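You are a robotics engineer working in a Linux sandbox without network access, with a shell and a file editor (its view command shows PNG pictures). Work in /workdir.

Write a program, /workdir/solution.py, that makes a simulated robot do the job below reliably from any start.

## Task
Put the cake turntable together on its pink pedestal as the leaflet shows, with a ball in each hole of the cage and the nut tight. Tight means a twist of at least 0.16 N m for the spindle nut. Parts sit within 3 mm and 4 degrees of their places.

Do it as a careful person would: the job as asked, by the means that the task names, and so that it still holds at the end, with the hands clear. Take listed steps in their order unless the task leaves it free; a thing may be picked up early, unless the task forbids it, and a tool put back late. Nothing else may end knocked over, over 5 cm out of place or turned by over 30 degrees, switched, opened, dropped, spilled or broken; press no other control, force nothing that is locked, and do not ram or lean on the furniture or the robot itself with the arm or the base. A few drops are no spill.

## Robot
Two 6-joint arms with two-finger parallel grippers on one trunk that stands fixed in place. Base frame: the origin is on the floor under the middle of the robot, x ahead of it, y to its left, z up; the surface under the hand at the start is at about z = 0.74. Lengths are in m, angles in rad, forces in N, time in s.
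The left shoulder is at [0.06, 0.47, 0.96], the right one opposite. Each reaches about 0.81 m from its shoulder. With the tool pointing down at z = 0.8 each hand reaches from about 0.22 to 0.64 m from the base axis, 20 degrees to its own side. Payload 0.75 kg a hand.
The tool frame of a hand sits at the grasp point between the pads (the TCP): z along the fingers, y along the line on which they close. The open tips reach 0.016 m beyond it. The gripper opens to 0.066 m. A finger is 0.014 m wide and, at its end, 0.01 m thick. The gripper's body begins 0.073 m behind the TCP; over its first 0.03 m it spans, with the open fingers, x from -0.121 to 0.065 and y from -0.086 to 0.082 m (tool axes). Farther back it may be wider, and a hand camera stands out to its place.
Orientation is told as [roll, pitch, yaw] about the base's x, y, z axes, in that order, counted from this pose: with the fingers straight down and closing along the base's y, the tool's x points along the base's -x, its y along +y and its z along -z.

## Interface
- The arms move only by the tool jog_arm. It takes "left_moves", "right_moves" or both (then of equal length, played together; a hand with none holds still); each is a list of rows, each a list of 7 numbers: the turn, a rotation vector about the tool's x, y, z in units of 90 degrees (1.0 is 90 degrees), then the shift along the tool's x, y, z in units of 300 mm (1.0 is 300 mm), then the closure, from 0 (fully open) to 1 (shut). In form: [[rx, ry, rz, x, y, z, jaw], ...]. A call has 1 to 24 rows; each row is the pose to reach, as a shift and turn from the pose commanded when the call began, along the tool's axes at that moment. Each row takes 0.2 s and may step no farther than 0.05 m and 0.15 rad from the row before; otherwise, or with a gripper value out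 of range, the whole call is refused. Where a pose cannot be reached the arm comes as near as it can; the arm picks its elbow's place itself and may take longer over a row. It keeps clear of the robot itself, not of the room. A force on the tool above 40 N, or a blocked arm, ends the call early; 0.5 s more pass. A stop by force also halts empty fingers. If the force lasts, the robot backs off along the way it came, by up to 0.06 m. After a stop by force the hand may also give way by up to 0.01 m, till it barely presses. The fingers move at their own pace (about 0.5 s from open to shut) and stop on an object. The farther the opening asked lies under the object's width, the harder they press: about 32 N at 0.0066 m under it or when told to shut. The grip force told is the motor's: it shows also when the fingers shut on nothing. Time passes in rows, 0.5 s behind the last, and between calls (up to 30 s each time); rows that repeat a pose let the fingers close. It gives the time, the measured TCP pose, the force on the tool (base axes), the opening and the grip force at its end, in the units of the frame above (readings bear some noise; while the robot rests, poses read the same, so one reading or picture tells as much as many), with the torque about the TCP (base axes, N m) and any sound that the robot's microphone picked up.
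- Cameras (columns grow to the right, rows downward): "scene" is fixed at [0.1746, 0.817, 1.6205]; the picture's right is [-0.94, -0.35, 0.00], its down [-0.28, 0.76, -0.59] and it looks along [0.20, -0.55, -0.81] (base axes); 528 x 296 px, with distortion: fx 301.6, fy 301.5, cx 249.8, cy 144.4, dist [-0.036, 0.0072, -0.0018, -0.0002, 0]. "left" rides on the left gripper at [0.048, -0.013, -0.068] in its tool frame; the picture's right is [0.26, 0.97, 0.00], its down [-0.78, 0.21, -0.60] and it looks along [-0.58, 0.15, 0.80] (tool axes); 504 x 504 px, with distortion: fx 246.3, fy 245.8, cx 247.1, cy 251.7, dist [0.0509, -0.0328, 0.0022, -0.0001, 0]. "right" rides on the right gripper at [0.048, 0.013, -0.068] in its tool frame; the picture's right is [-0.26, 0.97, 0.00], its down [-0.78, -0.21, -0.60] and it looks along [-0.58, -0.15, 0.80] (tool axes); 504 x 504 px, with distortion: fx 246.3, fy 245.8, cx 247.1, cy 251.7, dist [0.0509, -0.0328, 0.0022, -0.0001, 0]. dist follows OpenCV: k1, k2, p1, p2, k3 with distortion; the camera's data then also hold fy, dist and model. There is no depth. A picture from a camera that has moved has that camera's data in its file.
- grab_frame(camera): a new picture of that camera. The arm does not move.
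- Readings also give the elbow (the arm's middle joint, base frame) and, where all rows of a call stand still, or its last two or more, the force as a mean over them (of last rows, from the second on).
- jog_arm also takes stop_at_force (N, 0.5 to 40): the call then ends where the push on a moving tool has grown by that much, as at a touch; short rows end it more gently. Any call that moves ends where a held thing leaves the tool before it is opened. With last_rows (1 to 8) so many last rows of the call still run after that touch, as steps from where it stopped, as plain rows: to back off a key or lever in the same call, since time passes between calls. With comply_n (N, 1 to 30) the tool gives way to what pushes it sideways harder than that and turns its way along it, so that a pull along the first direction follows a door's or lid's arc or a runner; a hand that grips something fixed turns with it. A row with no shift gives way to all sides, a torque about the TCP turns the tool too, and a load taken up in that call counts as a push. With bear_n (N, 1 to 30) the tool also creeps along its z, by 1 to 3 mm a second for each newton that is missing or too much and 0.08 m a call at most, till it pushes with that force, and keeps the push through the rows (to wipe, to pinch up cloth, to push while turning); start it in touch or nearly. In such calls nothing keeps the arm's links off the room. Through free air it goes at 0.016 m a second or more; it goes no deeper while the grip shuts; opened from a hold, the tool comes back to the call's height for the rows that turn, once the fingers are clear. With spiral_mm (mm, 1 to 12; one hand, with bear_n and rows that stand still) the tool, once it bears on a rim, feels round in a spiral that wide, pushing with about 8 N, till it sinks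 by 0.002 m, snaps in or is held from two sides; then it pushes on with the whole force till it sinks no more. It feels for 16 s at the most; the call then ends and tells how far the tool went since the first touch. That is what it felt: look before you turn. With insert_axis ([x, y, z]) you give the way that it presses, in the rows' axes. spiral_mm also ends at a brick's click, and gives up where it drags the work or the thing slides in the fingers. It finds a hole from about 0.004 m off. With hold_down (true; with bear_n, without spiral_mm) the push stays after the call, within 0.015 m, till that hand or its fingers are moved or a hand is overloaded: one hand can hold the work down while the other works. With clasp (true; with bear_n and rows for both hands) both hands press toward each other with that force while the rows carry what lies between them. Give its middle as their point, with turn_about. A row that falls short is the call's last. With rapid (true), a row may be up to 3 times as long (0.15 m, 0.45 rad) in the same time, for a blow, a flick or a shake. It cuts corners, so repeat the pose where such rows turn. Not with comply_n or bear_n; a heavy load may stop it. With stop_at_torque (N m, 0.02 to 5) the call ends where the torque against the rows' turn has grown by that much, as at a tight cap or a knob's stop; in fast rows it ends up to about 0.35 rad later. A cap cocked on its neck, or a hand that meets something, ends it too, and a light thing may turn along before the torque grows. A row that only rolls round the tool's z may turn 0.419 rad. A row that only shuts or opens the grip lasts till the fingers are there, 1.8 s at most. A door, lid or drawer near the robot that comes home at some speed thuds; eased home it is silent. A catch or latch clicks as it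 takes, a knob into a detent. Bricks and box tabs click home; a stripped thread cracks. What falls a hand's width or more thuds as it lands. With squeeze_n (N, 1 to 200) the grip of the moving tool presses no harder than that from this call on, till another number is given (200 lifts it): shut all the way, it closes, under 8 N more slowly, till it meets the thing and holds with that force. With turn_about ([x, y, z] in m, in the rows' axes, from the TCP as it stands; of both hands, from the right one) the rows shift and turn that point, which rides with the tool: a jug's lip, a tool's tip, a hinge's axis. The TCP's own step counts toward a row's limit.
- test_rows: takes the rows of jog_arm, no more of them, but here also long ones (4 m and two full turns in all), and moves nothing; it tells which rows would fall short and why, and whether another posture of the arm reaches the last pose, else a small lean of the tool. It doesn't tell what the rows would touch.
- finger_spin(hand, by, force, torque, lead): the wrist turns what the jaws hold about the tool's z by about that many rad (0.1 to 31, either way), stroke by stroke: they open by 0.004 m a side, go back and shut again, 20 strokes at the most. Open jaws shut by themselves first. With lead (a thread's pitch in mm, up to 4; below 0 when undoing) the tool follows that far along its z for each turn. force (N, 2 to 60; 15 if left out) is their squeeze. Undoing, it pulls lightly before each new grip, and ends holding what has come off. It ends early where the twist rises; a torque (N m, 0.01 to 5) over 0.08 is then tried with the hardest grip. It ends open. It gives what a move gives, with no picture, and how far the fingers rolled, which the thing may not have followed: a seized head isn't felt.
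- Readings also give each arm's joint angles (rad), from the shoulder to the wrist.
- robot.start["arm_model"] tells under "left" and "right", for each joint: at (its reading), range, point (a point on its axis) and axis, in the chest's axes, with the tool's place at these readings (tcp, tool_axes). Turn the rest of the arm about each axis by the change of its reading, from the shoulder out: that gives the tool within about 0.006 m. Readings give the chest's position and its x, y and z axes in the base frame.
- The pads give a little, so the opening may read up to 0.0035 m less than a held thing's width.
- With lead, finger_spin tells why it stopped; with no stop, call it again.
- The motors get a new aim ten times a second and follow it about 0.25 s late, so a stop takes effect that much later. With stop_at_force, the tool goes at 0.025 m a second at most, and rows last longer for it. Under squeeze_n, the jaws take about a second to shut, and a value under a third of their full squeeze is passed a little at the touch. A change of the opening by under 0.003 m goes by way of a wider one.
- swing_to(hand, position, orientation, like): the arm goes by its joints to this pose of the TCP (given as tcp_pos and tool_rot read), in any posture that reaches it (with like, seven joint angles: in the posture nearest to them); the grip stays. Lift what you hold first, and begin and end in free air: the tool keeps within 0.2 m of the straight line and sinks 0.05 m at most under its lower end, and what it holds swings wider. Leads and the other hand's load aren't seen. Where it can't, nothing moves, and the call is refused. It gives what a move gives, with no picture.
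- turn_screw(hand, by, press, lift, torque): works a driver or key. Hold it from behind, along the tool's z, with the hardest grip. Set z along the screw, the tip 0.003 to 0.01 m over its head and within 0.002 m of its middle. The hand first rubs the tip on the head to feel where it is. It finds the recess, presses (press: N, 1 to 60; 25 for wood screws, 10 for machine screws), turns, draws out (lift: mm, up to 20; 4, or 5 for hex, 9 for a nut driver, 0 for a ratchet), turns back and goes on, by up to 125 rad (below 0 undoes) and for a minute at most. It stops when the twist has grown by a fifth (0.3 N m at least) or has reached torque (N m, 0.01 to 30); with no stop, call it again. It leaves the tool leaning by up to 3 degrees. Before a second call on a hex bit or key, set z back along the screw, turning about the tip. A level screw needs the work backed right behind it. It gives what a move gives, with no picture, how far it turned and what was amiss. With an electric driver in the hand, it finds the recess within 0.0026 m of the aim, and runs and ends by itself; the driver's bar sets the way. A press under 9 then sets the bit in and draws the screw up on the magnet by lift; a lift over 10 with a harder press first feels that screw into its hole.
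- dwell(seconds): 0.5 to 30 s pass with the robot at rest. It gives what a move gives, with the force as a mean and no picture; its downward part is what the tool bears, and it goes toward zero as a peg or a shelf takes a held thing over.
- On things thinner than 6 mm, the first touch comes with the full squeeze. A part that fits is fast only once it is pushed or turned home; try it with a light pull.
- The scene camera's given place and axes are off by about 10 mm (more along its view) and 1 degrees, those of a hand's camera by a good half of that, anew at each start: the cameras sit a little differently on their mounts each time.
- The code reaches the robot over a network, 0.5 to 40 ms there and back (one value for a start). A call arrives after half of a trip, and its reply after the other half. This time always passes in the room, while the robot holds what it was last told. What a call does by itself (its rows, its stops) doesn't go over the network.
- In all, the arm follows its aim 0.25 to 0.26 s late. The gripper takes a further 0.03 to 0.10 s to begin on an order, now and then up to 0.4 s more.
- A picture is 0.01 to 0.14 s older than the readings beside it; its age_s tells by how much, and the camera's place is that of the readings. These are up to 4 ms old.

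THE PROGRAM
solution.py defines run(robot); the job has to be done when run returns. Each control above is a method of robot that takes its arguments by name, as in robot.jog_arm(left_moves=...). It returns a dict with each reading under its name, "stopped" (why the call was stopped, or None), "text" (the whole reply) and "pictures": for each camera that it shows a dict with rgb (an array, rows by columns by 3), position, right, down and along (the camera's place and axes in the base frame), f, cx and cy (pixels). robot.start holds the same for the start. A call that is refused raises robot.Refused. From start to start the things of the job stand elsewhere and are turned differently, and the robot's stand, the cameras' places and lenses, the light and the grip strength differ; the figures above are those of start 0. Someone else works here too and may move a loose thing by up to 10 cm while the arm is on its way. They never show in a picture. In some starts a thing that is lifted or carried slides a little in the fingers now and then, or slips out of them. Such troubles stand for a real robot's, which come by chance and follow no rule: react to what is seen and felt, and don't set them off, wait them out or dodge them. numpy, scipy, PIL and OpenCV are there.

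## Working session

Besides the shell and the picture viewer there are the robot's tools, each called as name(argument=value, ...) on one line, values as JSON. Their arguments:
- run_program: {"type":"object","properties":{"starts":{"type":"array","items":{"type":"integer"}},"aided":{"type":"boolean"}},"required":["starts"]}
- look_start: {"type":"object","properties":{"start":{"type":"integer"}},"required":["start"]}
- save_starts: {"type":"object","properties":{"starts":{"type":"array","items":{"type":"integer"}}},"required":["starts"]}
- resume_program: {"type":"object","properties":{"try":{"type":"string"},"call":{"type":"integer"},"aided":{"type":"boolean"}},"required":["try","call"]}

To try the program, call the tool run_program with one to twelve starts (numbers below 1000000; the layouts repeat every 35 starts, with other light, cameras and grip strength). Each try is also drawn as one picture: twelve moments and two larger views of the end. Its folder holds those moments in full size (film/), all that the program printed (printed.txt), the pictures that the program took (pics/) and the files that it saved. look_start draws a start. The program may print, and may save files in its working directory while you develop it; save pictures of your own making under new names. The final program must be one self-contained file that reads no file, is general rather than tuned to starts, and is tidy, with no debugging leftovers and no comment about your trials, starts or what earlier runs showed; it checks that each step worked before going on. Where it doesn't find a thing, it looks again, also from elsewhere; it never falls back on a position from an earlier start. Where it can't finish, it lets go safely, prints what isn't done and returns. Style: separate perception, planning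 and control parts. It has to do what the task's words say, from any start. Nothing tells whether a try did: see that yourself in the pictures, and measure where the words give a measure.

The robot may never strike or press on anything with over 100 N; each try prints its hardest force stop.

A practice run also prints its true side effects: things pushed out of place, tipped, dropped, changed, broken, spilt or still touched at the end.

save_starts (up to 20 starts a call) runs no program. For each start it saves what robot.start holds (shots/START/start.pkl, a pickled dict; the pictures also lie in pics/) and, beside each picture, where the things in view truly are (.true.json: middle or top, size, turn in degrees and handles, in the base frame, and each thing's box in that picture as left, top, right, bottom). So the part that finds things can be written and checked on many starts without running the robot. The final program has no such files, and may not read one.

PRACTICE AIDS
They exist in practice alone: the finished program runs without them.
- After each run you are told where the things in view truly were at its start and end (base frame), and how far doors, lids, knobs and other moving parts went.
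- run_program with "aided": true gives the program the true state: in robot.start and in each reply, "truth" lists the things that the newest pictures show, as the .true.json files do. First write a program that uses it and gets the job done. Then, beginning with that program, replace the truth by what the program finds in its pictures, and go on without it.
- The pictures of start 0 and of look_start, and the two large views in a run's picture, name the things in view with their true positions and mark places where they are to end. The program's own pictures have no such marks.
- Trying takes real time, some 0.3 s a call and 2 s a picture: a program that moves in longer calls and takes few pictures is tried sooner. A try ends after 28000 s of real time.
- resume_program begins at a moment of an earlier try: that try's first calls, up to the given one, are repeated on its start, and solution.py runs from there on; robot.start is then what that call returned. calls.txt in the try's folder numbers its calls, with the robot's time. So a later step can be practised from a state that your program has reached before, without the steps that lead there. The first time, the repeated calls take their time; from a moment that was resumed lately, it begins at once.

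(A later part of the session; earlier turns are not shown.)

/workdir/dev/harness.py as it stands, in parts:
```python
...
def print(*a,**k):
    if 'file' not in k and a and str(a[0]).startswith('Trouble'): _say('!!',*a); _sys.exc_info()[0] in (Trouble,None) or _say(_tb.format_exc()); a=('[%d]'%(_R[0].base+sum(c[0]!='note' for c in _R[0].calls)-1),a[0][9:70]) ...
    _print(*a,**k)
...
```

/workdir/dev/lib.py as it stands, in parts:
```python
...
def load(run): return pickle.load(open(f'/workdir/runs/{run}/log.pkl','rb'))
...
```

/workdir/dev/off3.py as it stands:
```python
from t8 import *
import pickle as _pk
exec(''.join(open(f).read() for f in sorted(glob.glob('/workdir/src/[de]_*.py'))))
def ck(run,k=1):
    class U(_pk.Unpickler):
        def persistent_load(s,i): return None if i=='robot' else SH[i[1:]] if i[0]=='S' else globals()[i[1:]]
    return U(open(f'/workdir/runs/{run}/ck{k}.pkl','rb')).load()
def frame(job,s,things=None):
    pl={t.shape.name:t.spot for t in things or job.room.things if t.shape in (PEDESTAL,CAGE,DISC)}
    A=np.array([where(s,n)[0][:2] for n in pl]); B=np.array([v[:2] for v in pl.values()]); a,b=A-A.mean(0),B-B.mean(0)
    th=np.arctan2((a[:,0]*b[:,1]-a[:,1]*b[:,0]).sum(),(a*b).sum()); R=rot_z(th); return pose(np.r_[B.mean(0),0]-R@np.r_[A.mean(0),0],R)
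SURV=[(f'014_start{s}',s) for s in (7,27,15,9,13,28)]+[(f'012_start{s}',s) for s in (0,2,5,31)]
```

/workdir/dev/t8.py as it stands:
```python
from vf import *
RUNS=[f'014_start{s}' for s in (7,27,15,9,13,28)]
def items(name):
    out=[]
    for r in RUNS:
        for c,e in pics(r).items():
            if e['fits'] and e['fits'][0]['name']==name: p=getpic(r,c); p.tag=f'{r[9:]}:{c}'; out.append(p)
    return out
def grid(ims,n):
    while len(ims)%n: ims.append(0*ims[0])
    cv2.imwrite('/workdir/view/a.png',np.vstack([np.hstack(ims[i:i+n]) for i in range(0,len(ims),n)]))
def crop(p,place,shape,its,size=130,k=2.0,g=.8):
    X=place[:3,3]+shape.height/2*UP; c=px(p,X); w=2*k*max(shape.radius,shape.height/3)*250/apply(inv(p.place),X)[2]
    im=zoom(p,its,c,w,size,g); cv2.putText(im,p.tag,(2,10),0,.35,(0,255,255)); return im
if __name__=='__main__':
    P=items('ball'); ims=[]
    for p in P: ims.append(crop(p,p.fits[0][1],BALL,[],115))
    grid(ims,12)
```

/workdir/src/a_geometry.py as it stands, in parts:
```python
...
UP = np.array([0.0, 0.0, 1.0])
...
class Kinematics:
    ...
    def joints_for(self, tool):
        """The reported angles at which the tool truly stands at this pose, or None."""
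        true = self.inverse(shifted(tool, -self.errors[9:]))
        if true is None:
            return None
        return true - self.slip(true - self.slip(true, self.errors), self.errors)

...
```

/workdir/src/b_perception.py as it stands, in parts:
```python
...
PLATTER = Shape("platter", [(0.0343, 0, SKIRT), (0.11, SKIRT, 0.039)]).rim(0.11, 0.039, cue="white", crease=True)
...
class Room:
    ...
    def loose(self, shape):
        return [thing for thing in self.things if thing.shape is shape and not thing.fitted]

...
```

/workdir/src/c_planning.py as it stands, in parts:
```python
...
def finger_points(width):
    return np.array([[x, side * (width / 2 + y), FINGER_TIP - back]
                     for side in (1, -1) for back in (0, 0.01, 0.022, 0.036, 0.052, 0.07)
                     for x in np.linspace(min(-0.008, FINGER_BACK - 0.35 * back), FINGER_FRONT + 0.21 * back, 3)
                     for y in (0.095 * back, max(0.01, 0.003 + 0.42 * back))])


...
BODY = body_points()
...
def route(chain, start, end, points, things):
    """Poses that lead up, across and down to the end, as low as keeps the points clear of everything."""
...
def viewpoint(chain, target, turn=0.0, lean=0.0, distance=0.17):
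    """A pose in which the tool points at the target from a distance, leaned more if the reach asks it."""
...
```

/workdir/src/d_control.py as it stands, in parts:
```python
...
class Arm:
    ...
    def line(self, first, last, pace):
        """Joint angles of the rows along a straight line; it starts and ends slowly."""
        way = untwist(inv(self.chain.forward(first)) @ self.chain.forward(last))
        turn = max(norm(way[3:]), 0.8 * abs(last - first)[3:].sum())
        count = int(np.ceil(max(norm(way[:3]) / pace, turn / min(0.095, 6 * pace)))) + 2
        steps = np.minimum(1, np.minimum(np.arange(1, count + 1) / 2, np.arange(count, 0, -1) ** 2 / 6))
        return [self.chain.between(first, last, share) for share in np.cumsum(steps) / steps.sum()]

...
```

View /workdir/runs/027_start39/film.png

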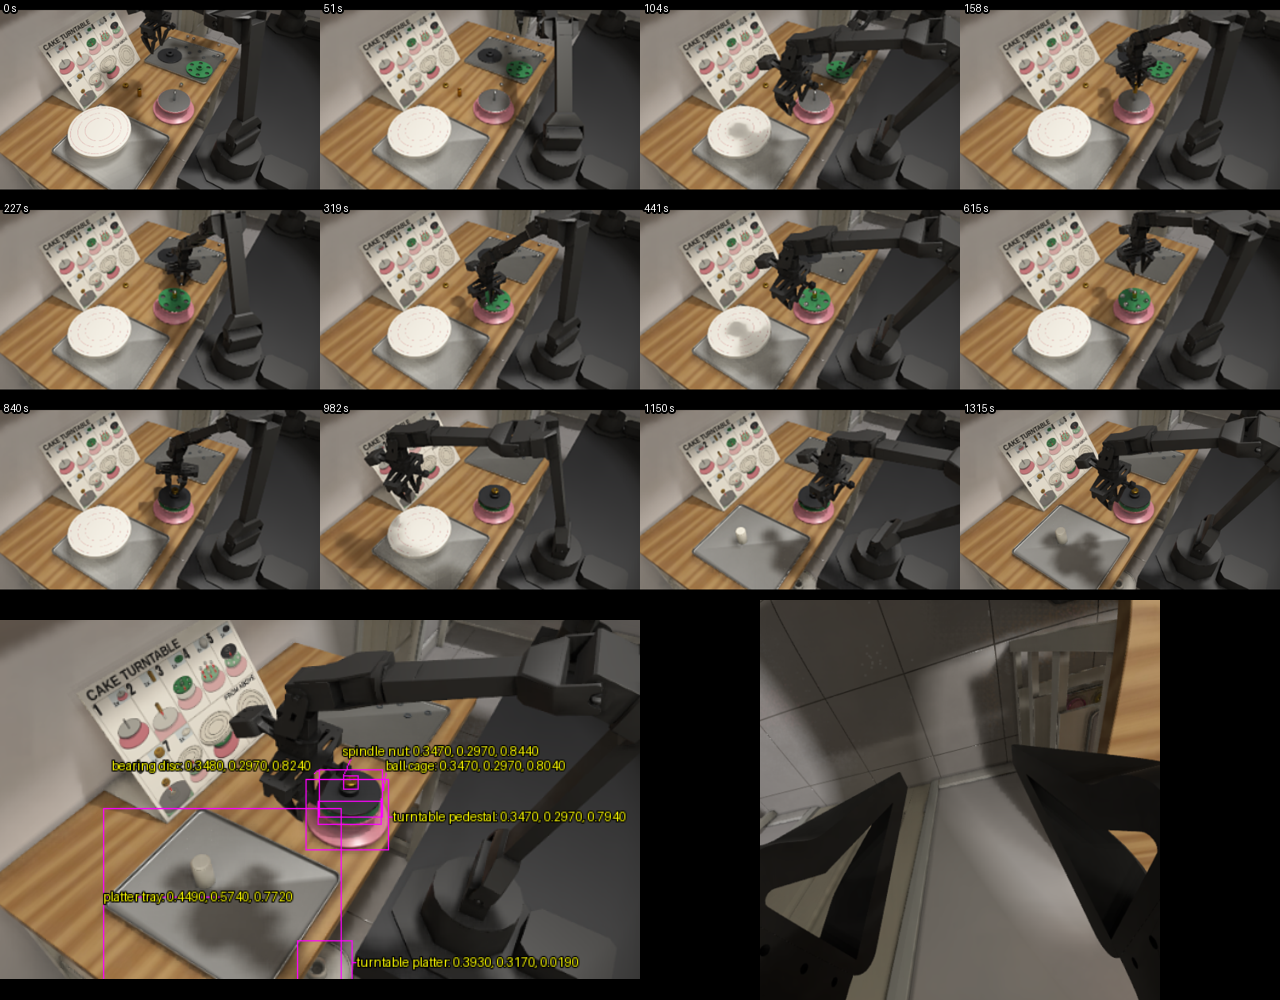

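```bash
cd /workdir && ls -la runs/*/log.pkl | awk '{print $9, int($5/1e6)}' | sed 's/runs.//; s/.log.pkl//' | tr '\n' ';'; echo; grep -n "def load\|def unpack" -A8 dev/*.py | head -50; for r in runs/02[67]_*; do echo $r $(sed -n '/the platter$/,$p' $r/dev.txt | grep "held platter" | awk '{ if ($4=="NONE") printf "N "; else {gsub(/[\[\],]/,""); printf "%d ",$9} }'); done
```

```text
004_start0 0;005_start0 20;007_start0 3;007_start21 0;007_start5 0;008_start0 7;009_start0 1;010_start0 1;010_start5 1;011_start0 8;011_start17 8;011_start2 8;011_start27 0;011_start31 8;011_start6 8;012_start0 10;012_start2 9;012_start31 6;012_start5 6;013_start0 0;014_start13 13;014_start15 13;014_start27 13;014_start28 13;014_start7 13;014_start9 13;015_start0 7;016_start0 12;017_start0 1;018_start0 3;019_start0 4;020_start0 4;021_start0 34;021_start20 29;021_start27 31;021_start7 12;024_start38 22;024_start42 32;024_start44 34;024_start47 33;024_start55 29;024_start57 29;024_start61 30;024_start68 35;025_start42 5;026_start100 38;026_start103 18;026_start38 31;026_start75 17;026_start77 32;026_start81 33;026_start82 35;026_start90 37;026_start91 35;026_start96 32;027_start110 32;027_start125 37;027_start131 32;027_start138 34;027_start37 31;027_start41 34;027_start43 35;027_start45 33;027_start48 32;027_start59 39;
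dev/lib.py:5:def unpack(r):
dev/lib.py-6-    if r.get('pictures'): r=dict(r); r['pictures']={k:{**v,'rgb':cv2.imdecode(v['rgb'],1)} for k,v in r['pictures'].items()}
dev/lib.py-7-    return r
dev/lib.py:8:def load(run): return pickle.load(open(f'/workdir/runs/{run}/log.pkl','rb'))
dev/lib.py-9-def shots(run): return [(kw['camera'],unpack(r)['pictures'][kw['camera']]) for n,kw,r in load(run) if n=='grab_frame']
runs/026_start100
runs/026_start103
runs/026_start38 185 187 186 188 146
runs/026_start75
runs/026_start77 10 13 14 15 16
runs/026_start81 192 193 193 195 194
runs/026_start82 182 183 183 183 181
runs/026_start90
runs/026_start91 259 281 281 281 276 194 194 195 195 226
runs/026_start92 85 317 316 317 314 258 259 260 261 262 193 196 197 198 198 193 193 194 194 192 196 195 196 198 194 199 199 199 200 198
runs/026_start94
runs/026_start96 341 343
runs/027_start110 183 185 185 185 183
runs/027_start125 175 181 181 181 181
runs/027_start131 350 401 400 401 399
runs/027_start138 177 177 177 179 178
runs/027_start36
runs/027_start37 277 280 281 281 278
runs/027_start39 193 N N 21 N N 188 N N
runs/027_start41 195 196 196 196 176
runs/027_start43 185 187 188 188 184
runs/027_start45 182 181 181 181 181
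runs/027_start48 190 191 192 192 134
runs/027_start59
```

```bash
cd /workdir && awk '$1>=286 && $1<=300' runs/027_start59/dev.txt | grep -v holes | cut -c1-200; echo ...; awk '$1>=386 && $1<=420' runs/027_start59/dev.txt | cut -c1-170; echo ...; sed -n '/STEP 14/,$p' runs/027_start59/dev.txt | cut -c1-330 | head -24
```

```text
286   l move [537.1, 15.8, 796.1] lean 0.48 miss [0.2, -0.4, 0.7] w 58.0 
287   fit disc [540.3, 13.2, 744.3] moved [0.1, 0.3, 0.2] tilt [-7.7, 5.6] 0.989 87
288   l move [537.2, 16.2, 777.6] lean 0.48 miss [0.2, 1.7, -0.1] w 58.0 
289   l move [537.2, 16.2, 768.3] lean 0.48 miss [0.7, -0.1, -0.2] w 58.0 
290   l jaw 0 w 39.1 32.4 
291   l move [537.2, 16.2, 808.3] lean 0.48 miss [-0.2, 1.7, -5.9] w 40.3 
292 !! Trouble: the left arm stopped short (stopped in row 4 (left hand): the held thing left the tool; the commanded pose is now the measured one).
293   l jaw 0.044 w 44.1 0.0 
294   l move [537.8, 38.2, 849.7] lean 0.47 miss [-1.9, -4.8, -0.5] w 44.1 
297   l move [525.8, 87.7, 941.3] lean 0.32 miss [-1.3, 1.0, -3.3] w 44.1 
299   l move [505.8, 67.5, 943.4] lean 0.28 miss [-0.3, 0.5, -3.4] w 44.1 
...
387   r move [360.0, -60.0, 980.0] lean 0.10 miss [0.1, -1.5, 1.5] w 33.8 
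389   l move [380.6, 489.6, 952.9] lean 0.00 miss [-0.2, 1.1, -0.2] w 57.8 
390   fit platter [380.7, 489.9, 743.3] moved [0.0, 0.3, -0.6] tilt [-0.8, 7.6] 1.0 68
392   l move [348.0, 614.4, 840.7] lean 1.12 miss [0.4, 0.0, 0.2] w 65.8 
393   l move [348.0, 614.4, 820.7] lean 1.12 miss [1.2, 0.3, -0.4] w 65.8 
394   l move [348.0, 614.4, 810.7] lean 1.12 miss [1.2, 0.5, 0.7] w 65.8 
395   fit platter's side [378.8, 491.1, 741.9] moved [-1.9, 1.2, -1.4] tilt [-1.0, 3.3] 0.979 276
396   l move [349.4, 601.7, 801.9] lean 1.12 miss [-1.9, 0.2, -0.5] w 65.8 
397   l move [355.7, 575.4, 788.8] lean 1.12 miss [-0.8, -0.3, -0.9] w 65.8 
398   l jaw 0 w 23.1 32.9 
400   l move [354.1, 582.0, 854.6] lean 1.80 miss [0.3, -0.2, -1.2] w 13.8 
401   held platter [1.2, -67.3, 80.5] [9.4, 939.8, 341.6] at [376.1, 491.4, 804.5] [43.5, -121.7]
402   l move [354.5, 586.9, 910.7] lean 1.92 miss [-1.1, -0.3, -1.9] w 13.8 
403   l move [272.6, 725.6, 854.6] lean 1.80 miss [0.6, -0.5, -1.3] w 13.7 
404   l move [272.6, 725.6, 854.6] lean 1.80 miss [0.7, -0.0, -1.3] w 13.7 
406   l move [277.3, 720.7, 791.3] lean 1.12 miss [-2.5, 5.6, 6.7] w 18.8 
407   l jaw 0.066 w 66.3 0.1 
408   l move [248.5, 750.5, 811.3] lean 1.12 miss [0.7, -0.3, 1.0] w 66.3 
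411   l move [367.9, 517.5, 947.3] lean 0.18 miss [-0.6, 0.8, 0.6] w 66.3 
413   l move [380.7, 489.9, 950.0] lean 0.00 miss [-1.5, -0.0, -0.6] w 66.3 
415   l move [371.4, 460.9, 947.3] lean 0.18 miss [-0.4, 0.8, 1.6] w 66.3 
417   l move [338.6, 515.5, 817.2] lean 0.00 miss [-1.9, -0.1, -1.5] w 43.9 
418   fit nut [337.7, 514.8, 744.2] moved [-0.1, -0.4, 0.2] tilt [-0.3, -0.2] 0.771 37
419   l move [337.7, 514.8, 787.4] lean 0.00 miss [-0.5, -0.2, -2.0] w 43.9 
420   fit nut [337.5, 515.0, 744.0] moved [-0.2, -0.2, -0.2] tilt [-0.6, -1.4] 0.646 31
...
655 STEP 14 the platter
655 !! Trouble: row 6 steps farther than a row can; nothing moved.
655 Traceback (most recent call last):
  File "solution.py", line 1816, in persist
    step()
    ~~~~^^
  File "solution.py", line 1932, in fit_platter
    hands.take_platter()
    ~~~~~~~~~~~~~~~~~~^^
  File "solution.py", line 1701, in take_platter
    if not room.refit(platter, self.view(arm, viewpoint(arm.chain, platter.spot + 0.039 * UP)), 0.004):
                               ~~~~~~~~~^^^^^^^^^^^^^^^^^^^^^^^^^^^^^^^^^^^^^^^^^^^^^^^^^^^^^^
  File "solution.py", line 1431, in view
    self.travel(arm, tool)
    ~~~~~~~~~~~^^^^^^^^^^^
  File "solution.py", line 1422, in travel
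    self.go(arm, tool)
    ~~~~~~~^^^^^^^^^^^
  File "solution.py", line 1409, in go
    arm.move(*way, pace=pace)
    ~~~~~~~~^^^^^^^^^^^^^^^^^
  File "solution.py", line 1997, in _move
    r=_move0(s,*t,**k)
  File "solution.py", line 1304, in move
```

```bash
cd /workdir && awk '$1>=150 && $1<=182' runs/027_start36/dev.txt | grep -v holes | cut -c1-200; echo; awk '$1>=220 && $1<=240' runs/027_start45/dev.txt | grep -v holes | cut -c1-200; echo;  awk '$1>=104 && $1<=130' runs/027_start41/dev.txt | grep -v "^[0-9]* *fit holes"| cut -c1-200; echo; awk '$1>=170 && $1<=192' runs/027_start125/dev.txt | grep -v holes | cut -c1-200
```

```text
151   l move [379.7, 321.9, 823.8] lean 0.00 miss [-1.8, 0.9, -1.1] w 16.9 
152   l move [379.7, 321.9, 818.8] lean 0.00 miss [1.1, -0.4, 0.1] w 16.9 
153   l jaw 0.034 w 34.0 0.1 
154   l move [379.7, 321.9, 863.8] lean 0.00 miss [-1.2, -0.6, 1.3] w 34.0 
155 STEP 7 ball 4
156   l move [370.5, -79.5, 816.9] lean 0.32 miss [0.3, 0.4, 2.1] w 34.0 
158   l move [373.4, -83.3, 786.9] lean 0.32 miss [-1.2, 0.0, 2.6] w 34.0 
160   l move [376.0, -85.7, 770.6] lean 0.32 miss [-0.7, -1.3, 1.1] w 34.0 
161   l move [376.0, -85.7, 762.4] lean 0.32 miss [0.5, 0.6, -0.2] w 34.0 
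162   l jaw 0 w 16.8 32.9 
163   l move [376.0, -85.7, 802.4] lean 0.32 miss [1.8, -0.8, -2.2] w 16.8 
164 !! Trouble: the left arm stopped short (stopped in row 13 (left hand): the held thing left the tool; the commanded pose is now the measured one).
165   l jaw 0.044 w 44.4 0.0 
166   l move [364.7, 89.9, 901.5] lean 0.18 miss [2.4, -1.8, -6.9] w 44.4 
168   l move [379.8, 116.3, 947.3] lean 0.18 miss [-1.5, -0.0, -1.1] w 44.4 
170   l move [364.6, 90.0, 950.0] lean 0.00 miss [-0.6, 1.1, 0.2] w 44.4 
172   l move [335.6, 80.8, 947.3] lean 0.18 miss [-0.1, -0.1, -0.1] w 44.4 
174   l move [320.0, 500.0, 970.0] lean 0.00 miss [-0.4, -0.7, 1.4] w 44.4 
175   r move [478.0, -234.0, 812.5] lean 0.00 miss [-0.7, -2.5, -1.0] w 34.0 
177   r move [479.4, -234.1, 782.5] lean 0.00 miss [-0.5, -1.5, 0.1] w 34.0 
179   r move [480.4, -233.9, 766.2] lean 0.00 miss [0.6, -0.4, -0.3] w 34.0 
180   r move [480.4, -233.9, 758.0] lean 0.00 miss [0.8, -0.4, -1.1] w 34.0 
181   r jaw 0 w 17.2 33.4 
182   r move [480.4, -233.9, 798.0] lean 0.00 miss [0.2, -0.7, -0.3] w 17.2 

221   r move [456.6, -342.1, 782.5] lean 0.00 miss [-2.8, -0.8, -1.6] w 34.1 
223   r move [457.6, -341.3, 766.2] lean 0.00 miss [2.5, 0.4, 1.7] w 34.1 
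224   r move [457.6, -341.3, 758.0] lean 0.00 miss [4.8, 1.1, 2.3] w 34.1 
225   r move [457.6, -341.3, 774.0] lean 0.00 miss [0.7, 0.1, -0.7] w 34.1 
226   r move [457.6, -341.3, 764.0] lean 0.00 miss [-0.3, 0.7, 0.7] w 34.1 
227   r move [457.6, -341.3, 758.0] lean 0.00 miss [-0.9, 0.5, -1.2] w 34.1 
228 !! Trouble: the right arm stopped short (stopped in row 1 (right hand): the force on the tool passed its limit at 40 N (the readings are from after the stop); the commanded pose is now the measure
229   l move [384.9, 115.0, 903.6] lean 0.00 miss [-0.6, 1.7, -5.8] w 33.9 
230   r jaw 0.044 w 43.4 0.1 
231   r move [456.5, -341.8, 796.4] lean 0.01 miss [1.4, 1.5, 6.0] w 43.4 
233   r move [457.6, -341.3, 812.5] lean 0.00 miss [-0.5, -1.1, -0.4] w 33.7 
235   r move [456.3, -340.0, 782.5] lean 0.00 miss [-1.9, -0.7, -0.9] w 33.7 
237   r move [457.5, -340.2, 766.2] lean 0.00 miss [1.8, 0.5, 1.7] w 33.7 
238   r move [457.5, -340.2, 758.0] lean 0.00 miss [1.7, 0.8, 1.1] w 33.7 
239   r jaw 0 w 17.2 32.5 
240   r move [457.5, -340.2, 798.0] lean 0.00 miss [-2.0, 0.3, -1.5] w 17.2 

105   l move [593.5, 118.0, 766.3] lean 0.24 miss [-1.8, 1.6, -2.3] w 33.7 
106   l move [593.5, 118.0, 758.2] lean 0.24 miss [-1.1, 1.1, -0.8] w 33.7 
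107   l jaw 0 w 17.0 33.8 
108   l move [593.5, 118.0, 798.2] lean 0.24 miss [-0.4, -0.6, -2.1] w 17.0 
109   l move [518.2, 151.7, 858.9] lean 0.00 miss [-1.3, 0.9, -3.4] w 17.0 
110   fit ball [518.3, 151.7, 836.7] moved [-0.6, 0.3, -0.0] tilt [195.4, -137.9] 0.737 14
110   held ball [-1.5, -0.1, 18.5] [-233.2, 1.3, -972.4] at [518.3, 151.7, 836.7] [195.4, -137.9]
112   l move [518.5, 152.2, 823.9] lean 0.00 miss [0.1, 0.8, 0.8] w 17.0 
113   l move [518.5, 152.2, 818.9] lean 0.00 miss [0.2, 0.7, -0.9] w 17.0 
114   l jaw 0.034 w 33.8 0.1 
115   l move [518.5, 152.2, 863.9] lean 0.00 miss [-1.1, 1.6, -3.4] w 33.8 
117   l move [518.5, 152.2, 903.9] lean 0.00 miss [-0.9, 0.2, -0.8] w 33.8 
118   l move [528.8, 179.6, 947.3] lean 0.18 miss [1.1, 0.7, -1.4] w 33.8 
120   l move [521.7, 150.1, 950.0] lean 0.00 miss [-0.3, 0.8, 1.8] w 33.8 
122   l move [496.5, 133.0, 947.3] lean 0.18 miss [0.0, -0.1, 0.2] w 33.8 
124   l move [430.6, 25.2, 812.5] lean 0.08 miss [0.4, -1.7, 1.9] w 33.8 
126   l move [432.9, 23.2, 782.5] lean 0.08 miss [0.3, -1.3, 2.8] w 33.8 
128   l move [431.1, 23.9, 766.2] lean 0.08 miss [0.6, 0.8, -0.7] w 33.8 
129   l move [431.1, 23.9, 758.0] lean 0.08 miss [-0.6, 2.4, -1.8] w 33.8 
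130   l move [431.1, 23.9, 774.0] lean 0.08 miss [-1.4, 2.0, -4.8] w 33.8 

171   l move [521.9, 194.3, 823.0] lean 0.00 miss [-0.3, 0.6, -0.4] w 16.9 
172   l move [521.9, 194.3, 818.0] lean 0.00 miss [0.6, 0.1, 0.3] w 16.9 
173   l jaw 0.034 w 34.1 0.0 
174   l move [521.9, 194.3, 863.0] lean 0.00 miss [0.4, 2.3, -0.7] w 34.1 
175 STEP 6 ball 3
176   r move [448.3, -223.4, 816.5] lean 0.00 miss [-1.2, 0.9, 0.1] w 33.5 
178   r move [448.6, -221.4, 786.5] lean 0.00 miss [-0.4, -0.2, 0.2] w 33.5 
179 !! Trouble: the ball is not where it was.
180   l move [521.9, 194.3, 903.0] lean 0.00 miss [-0.9, 1.8, -2.5] w 34.1 
181   r move [448.6, -221.4, 826.5] lean 0.00 miss [-1.5, 1.0, -0.0] w 33.5 
182   r move [423.6, -203.7, 947.3] lean 0.18 miss [0.6, 0.1, 0.7] w 33.5 
184   r move [448.2, -221.7, 950.0] lean 0.00 miss [-0.6, -0.4, -0.1] w 33.5 
186   r move [454.2, -251.5, 947.3] lean 0.18 miss [0.4, 0.6, 0.1] w 33.5 
188   r move [448.0, -222.6, 816.5] lean 0.00 miss [1.0, 0.9, 0.6] w 33.5 
190   r move [448.0, -222.1, 786.5] lean 0.00 miss [0.2, -0.8, -0.5] w 33.5 
192   r move [448.0, -221.9, 770.2] lean 0.00 miss [-1.0, 0.2, 0.4] w 33.5 
```

```bash
cd /workdir/dev && export OMP_NUM_THREADS=1 OPENBLAS_NUM_THREADS=1 && awk '$1>=646 && $1<=658' ../runs/027_start59/dev.txt | grep "^6" | cut -c1-260 | head -20; python3 - <<'EOF'
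from off3 import *
L=load('027_start59'); n=-1
for name,kw,r in L:
    if name=='note': continue
    n+=1
    if n>=650 and name!='grab_frame': print(n,name,r['left_joint angles'],r['left_tcp_pos'],len(kw.get('left_moves',[])))
job=ck('027_start59',14); arm=job.hands.left; ch=arm.chain; room=job.room
P=room.loose(PLATTER)[0]; tool=viewpoint(ch,P.spot+.039*UP)
way=route(ch,arm.tool,tool,np.vstack([BODY,finger_points(arm.width)]),room.things)
print(arm.goal,arm.aim,[ch.joints_for(w).round(2) for w in way])
path=[arm.goal]
for w in way: path+=arm.line(path[-1],ch.joints_for(w),.03)
print(np.round(path[:14],2))
EOF
```

```text
646   roll -1.851 -> -1.847 wind 0.03 -0.03 [370.6, 228.8, 857.4] w 26.3 
647   roll -2.121 -> -2.114 wind 0.05 -0.04 [371.1, 229.4, 857.4] w 26.3 
648   roll -2.391 -> -2.372 wind 0.14 0.08 [371.1, 229.4, 857.4] w 26.3 
649   roll -2.587 -> -2.555 wind 0.24 0.23 [371.1, 229.5, 857.4] w 26.3 
650   roll -2.700 -> -2.656 wind 0.33 0.34 [371.0, 229.6, 857.1] w 26.3 
651   roll -2.656 -> -2.655 wind 0.01 0.1 [371.0, 229.5, 857.1] w 26.3 
652   nudge [0.0, 0.0, 4.0] [371.0, 229.5, 857.1]
653   l jaw 0.044 w 44.2 0.1 
654   l move [373.1, 229.0, 895.8] lean 0.00 miss [-1.0, 0.1, -1.2] w 44.2 
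655   fit turntable [372.2, 229.9, 741.2] moved [0.5, -0.6, -0.0] tilt [1.1, 5.7] 0.964 106
655   fit nut [373.1, 229.7, 838.1] moved [0.8, -0.6, -0.5] tilt [1.1, 0.3] 0.571 16
655 cpu 1.265
655 STEP 14 the platter
655 !! Trouble: row 6 steps farther than a row can; nothing moved.
655 Traceback (most recent call last):
656   l move [347.9, 561.4, 993.2] lean 0.00 miss [26.9, -329.2, -49.6] w 44.2 
657 !! Trouble: the left arm stopped short (row 5 (row 5: joint 6 at its end (1 is at the shoulder); short by 0.012 m and 0.105 rad)).
658 !! Trouble: there is no clear way for the hand.
658 !! Trouble: there is no clear way for the hand.
658 !! Trouble: there is no clear way for the hand.
650 jog_arm [0.648, 0.312, 0.0, 1.862, 0.028, 0.983, -2.656] [0.3703, 0.2291, 0.8571] 1
651 jog_arm [0.649, 0.312, 0.0, 1.862, 0.026, 0.983, -2.655] [0.3703, 0.2291, 0.8571] 1
652 jog_arm [0.649, 0.312, 0.0, 1.862, 0.026, 0.983, -2.653] [0.3702, 0.2291, 0.8572] 2
653 jog_arm [0.649, 0.312, 0.0, 1.861, 0.021, 0.984, -2.651] [0.3704, 0.2297, 0.857] 4
654 jog_arm [0.649, 0.25, 0.0, 1.812, 0.024, 1.093, -2.649] [0.3713, 0.2283, 0.8952] 5
656 jog_arm [0.632, 0.19, 0.0, 1.721, 0.038, 1.251, -2.674] [0.3735, 0.2319, 0.9436] 6
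657 jog_arm [0.572, 0.127, 0.0, 1.827, 0.033, 1.208, -3.058] [0.3688, 0.2634, 0.9384] 24
658 swing_to [0.572, 0.117, 0.0, 1.84, 0.033, 1.206, -3.058] [0.3655, 0.2657, 0.9382] 0
[ 0.65  0.25  1.81  0.03  1.09 -2.66] [ 0.65  0.22  1.8   0.03  1.1  -2.65] [array([ 0.65,  0.17,  1.71,  0.02,  1.27, -2.65]), array([-0.59, -0.  ,  1.94,  0.03,  1.21,  0.04])]
[[ 0.65  0.25  1.81  0.03  1.09 -2.66]
 [ 0.65  0.23  1.79  0.03  1.13 -2.65]
 [ 0.65  0.2   1.75  0.02  1.21 -2.65]
 [ 0.65  0.18  1.72  0.02  1.26 -2.65]
 [ 0.65  0.17  1.71  0.02  1.27 -2.65]
 [ 0.63  0.16  1.73  0.02  1.26 -2.59]
 [ 0.6   0.12  1.78  0.02  1.25 -2.47]
 [ 0.56  0.09  1.82  0.02  1.24 -2.35]
 [ 0.52  0.06  1.86  0.03  1.23 -2.23]
 [ 0.48  0.03  1.9   0.03  1.22 -2.12]
 [ 0.44  0.    1.93  0.03  1.22 -2.  ]
 [ 0.4  -0.02  1.96  0.03  1.21 -1.89]
 [ 0.35 -0.04  1.99  0.03  1.21 -1.79]
 [ 0.3  -0.07  2.01  0.03  1.2  -1.68]]
```

```bash
cd /workdir/dev && export OMP_NUM_THREADS=1 OPENBLAS_NUM_THREADS=1 && python3 - <<'EOF'
from off3 import *
L=load('027_start45'); n=-1
for name,kw,r in L:
    if name=='note': continue
    n+=1
    if 219<=n<=240 and name!='grab_frame': print(n,r['right_joint angles'],r['right_tcp_pos'],r['right_wrist_force'],r['right_width'])
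EOF
R=027_start45; SZ=420 python3 vf.py $R:220:504:.7 $R:222:504:.7 $R:236:504:.7  027_start41:116:300:.7 027_start125:177:504:.7 027_start125:179:504:.7
```

```text
219 [0.311, 0.454, 0.0, 1.812, 0.028, 0.852, 0.005] [0.4589, -0.3373, 0.8115] [0.6, 0.8, 4.1] 0.0341
221 [0.302, 0.518, 0.0, 1.834, 0.024, 0.771, 0.0] [0.4573, -0.3428, 0.7805] [-3.5, -1.4, 3.4] 0.0341
223 [0.302, 0.56, 0.0, 1.813, 0.024, 0.742, 0.005] [0.4638, -0.341, 0.7671] [-8.3, -3.8, 4.7] 0.0341
224 [0.302, 0.578, 0.0, 1.813, 0.024, 0.712, 0.005] [0.466, -0.34, 0.7595] [1.5, 0.4, 3.9] 0.0341
225 [0.302, 0.545, 0.0, 1.817, 0.026, 0.757, 0.01] [0.4621, -0.3409, 0.7733] [10.5, 3.6, -7.9] 0.0341
226 [0.305, 0.562, 0.0, 1.824, 0.023, 0.73, 0.016] [0.4608, -0.3408, 0.7639] [1.6, 0.8, 5.2] 0.0341
227 [0.304, 0.581, 0.0, 1.824, 0.026, 0.714, 0.007] [0.4602, -0.341, 0.7561] [-10.5, -2.6, 6.6] 0.0341
228 [0.302, 0.583, 0.0, 1.822, 0.026, 0.719, 0.007] [0.4604, -0.3414, 0.7562] [-2.5, -0.9, 1.1] 0.0171
229 [0.305, 0.581, 0.0, 1.822, 0.03, 0.719, 0.005] [0.4598, -0.3399, 0.7563] [0.1, 1.0, -0.2] 0.0188
230 [0.307, 0.581, 0.0, 1.822, 0.031, 0.719, 0.002] [0.4598, -0.339, 0.7563] [-1.0, 0.9, 0.3] 0.0434
231 [0.305, 0.478, 0.0, 1.812, 0.024, 0.827, 0.009] [0.4611, -0.3398, 0.8018] [-0.1, 1.2, -8.6] 0.0434
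232 [0.305, 0.471, 0.0, 1.826, 0.024, 0.829, 0.009] [0.4562, -0.3412, 0.8011] [12.4, 4.2, -6.7] 0.0434
233 [0.3, 0.454, 0.0, 1.813, 0.026, 0.85, 0.009] [0.4603, -0.3421, 0.8112] [-9.1, -2.0, 3.7] 0.0337
235 [0.307, 0.517, 0.0, 1.833, 0.023, 0.768, 0.023] [0.458, -0.3403, 0.7813] [1.9, -0.9, 4.6] 0.0337
237 [0.307, 0.56, 0.0, 1.813, 0.019, 0.744, 0.017] [0.4622, -0.3395, 0.7664] [-9.1, -2.7, 3.8] 0.0337
238 [0.307, 0.581, 0.0, 1.813, 0.021, 0.723, 0.016] [0.4626, -0.3393, 0.7583] [-5.6, -1.9, 4.6] 0.0337
239 [0.307, 0.581, 0.0, 1.813, 0.021, 0.721, 0.016] [0.4631, -0.3392, 0.7585] [-4.8, -1.5, 5.1] 0.0172
240 [0.307, 0.492, 0.0, 1.812, 0.026, 0.826, 0.012] [0.4591, -0.3395, 0.7959] [1.1, 0.4, -9.2] 0.0172
```

View /workdir/view/a.png

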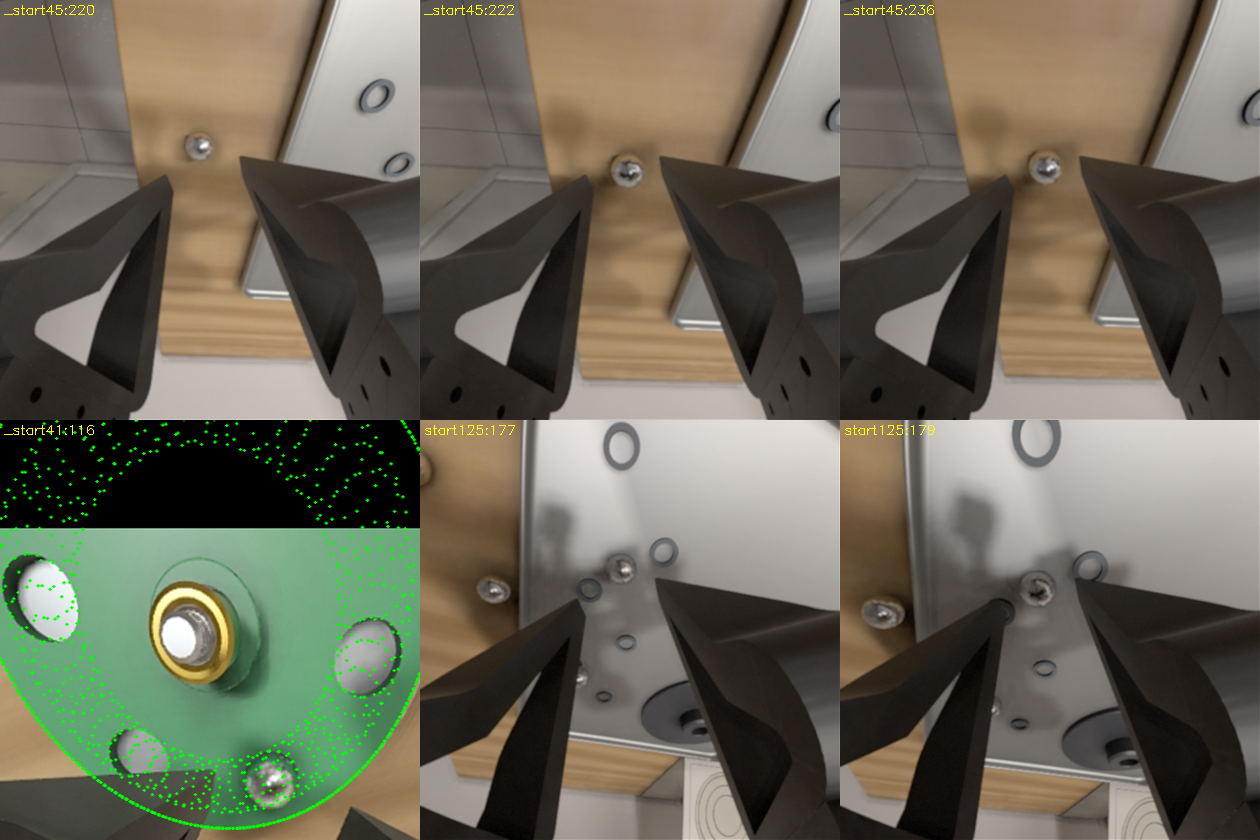

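```bash
cd /workdir; wc -l src/*.py; ls runs | tail -30
```

```text
  148 src/a_geometry.py
  735 src/b_perception.py
  340 src/c_planning.py
  561 src/d_control.py
  165 src/e_job.py
 1949 total
024_start47
024_start55
024_start57
024_start61
024_start68
025_start42
026_start100
026_start103
026_start38
026_start75
026_start77
026_start81
026_start82
026_start90
026_start91
026_start92
026_start94
026_start96
027_start110
027_start125
027_start131
027_start138
027_start36
027_start37
027_start39
027_start41
027_start43
027_start45
027_start48
027_start59
```

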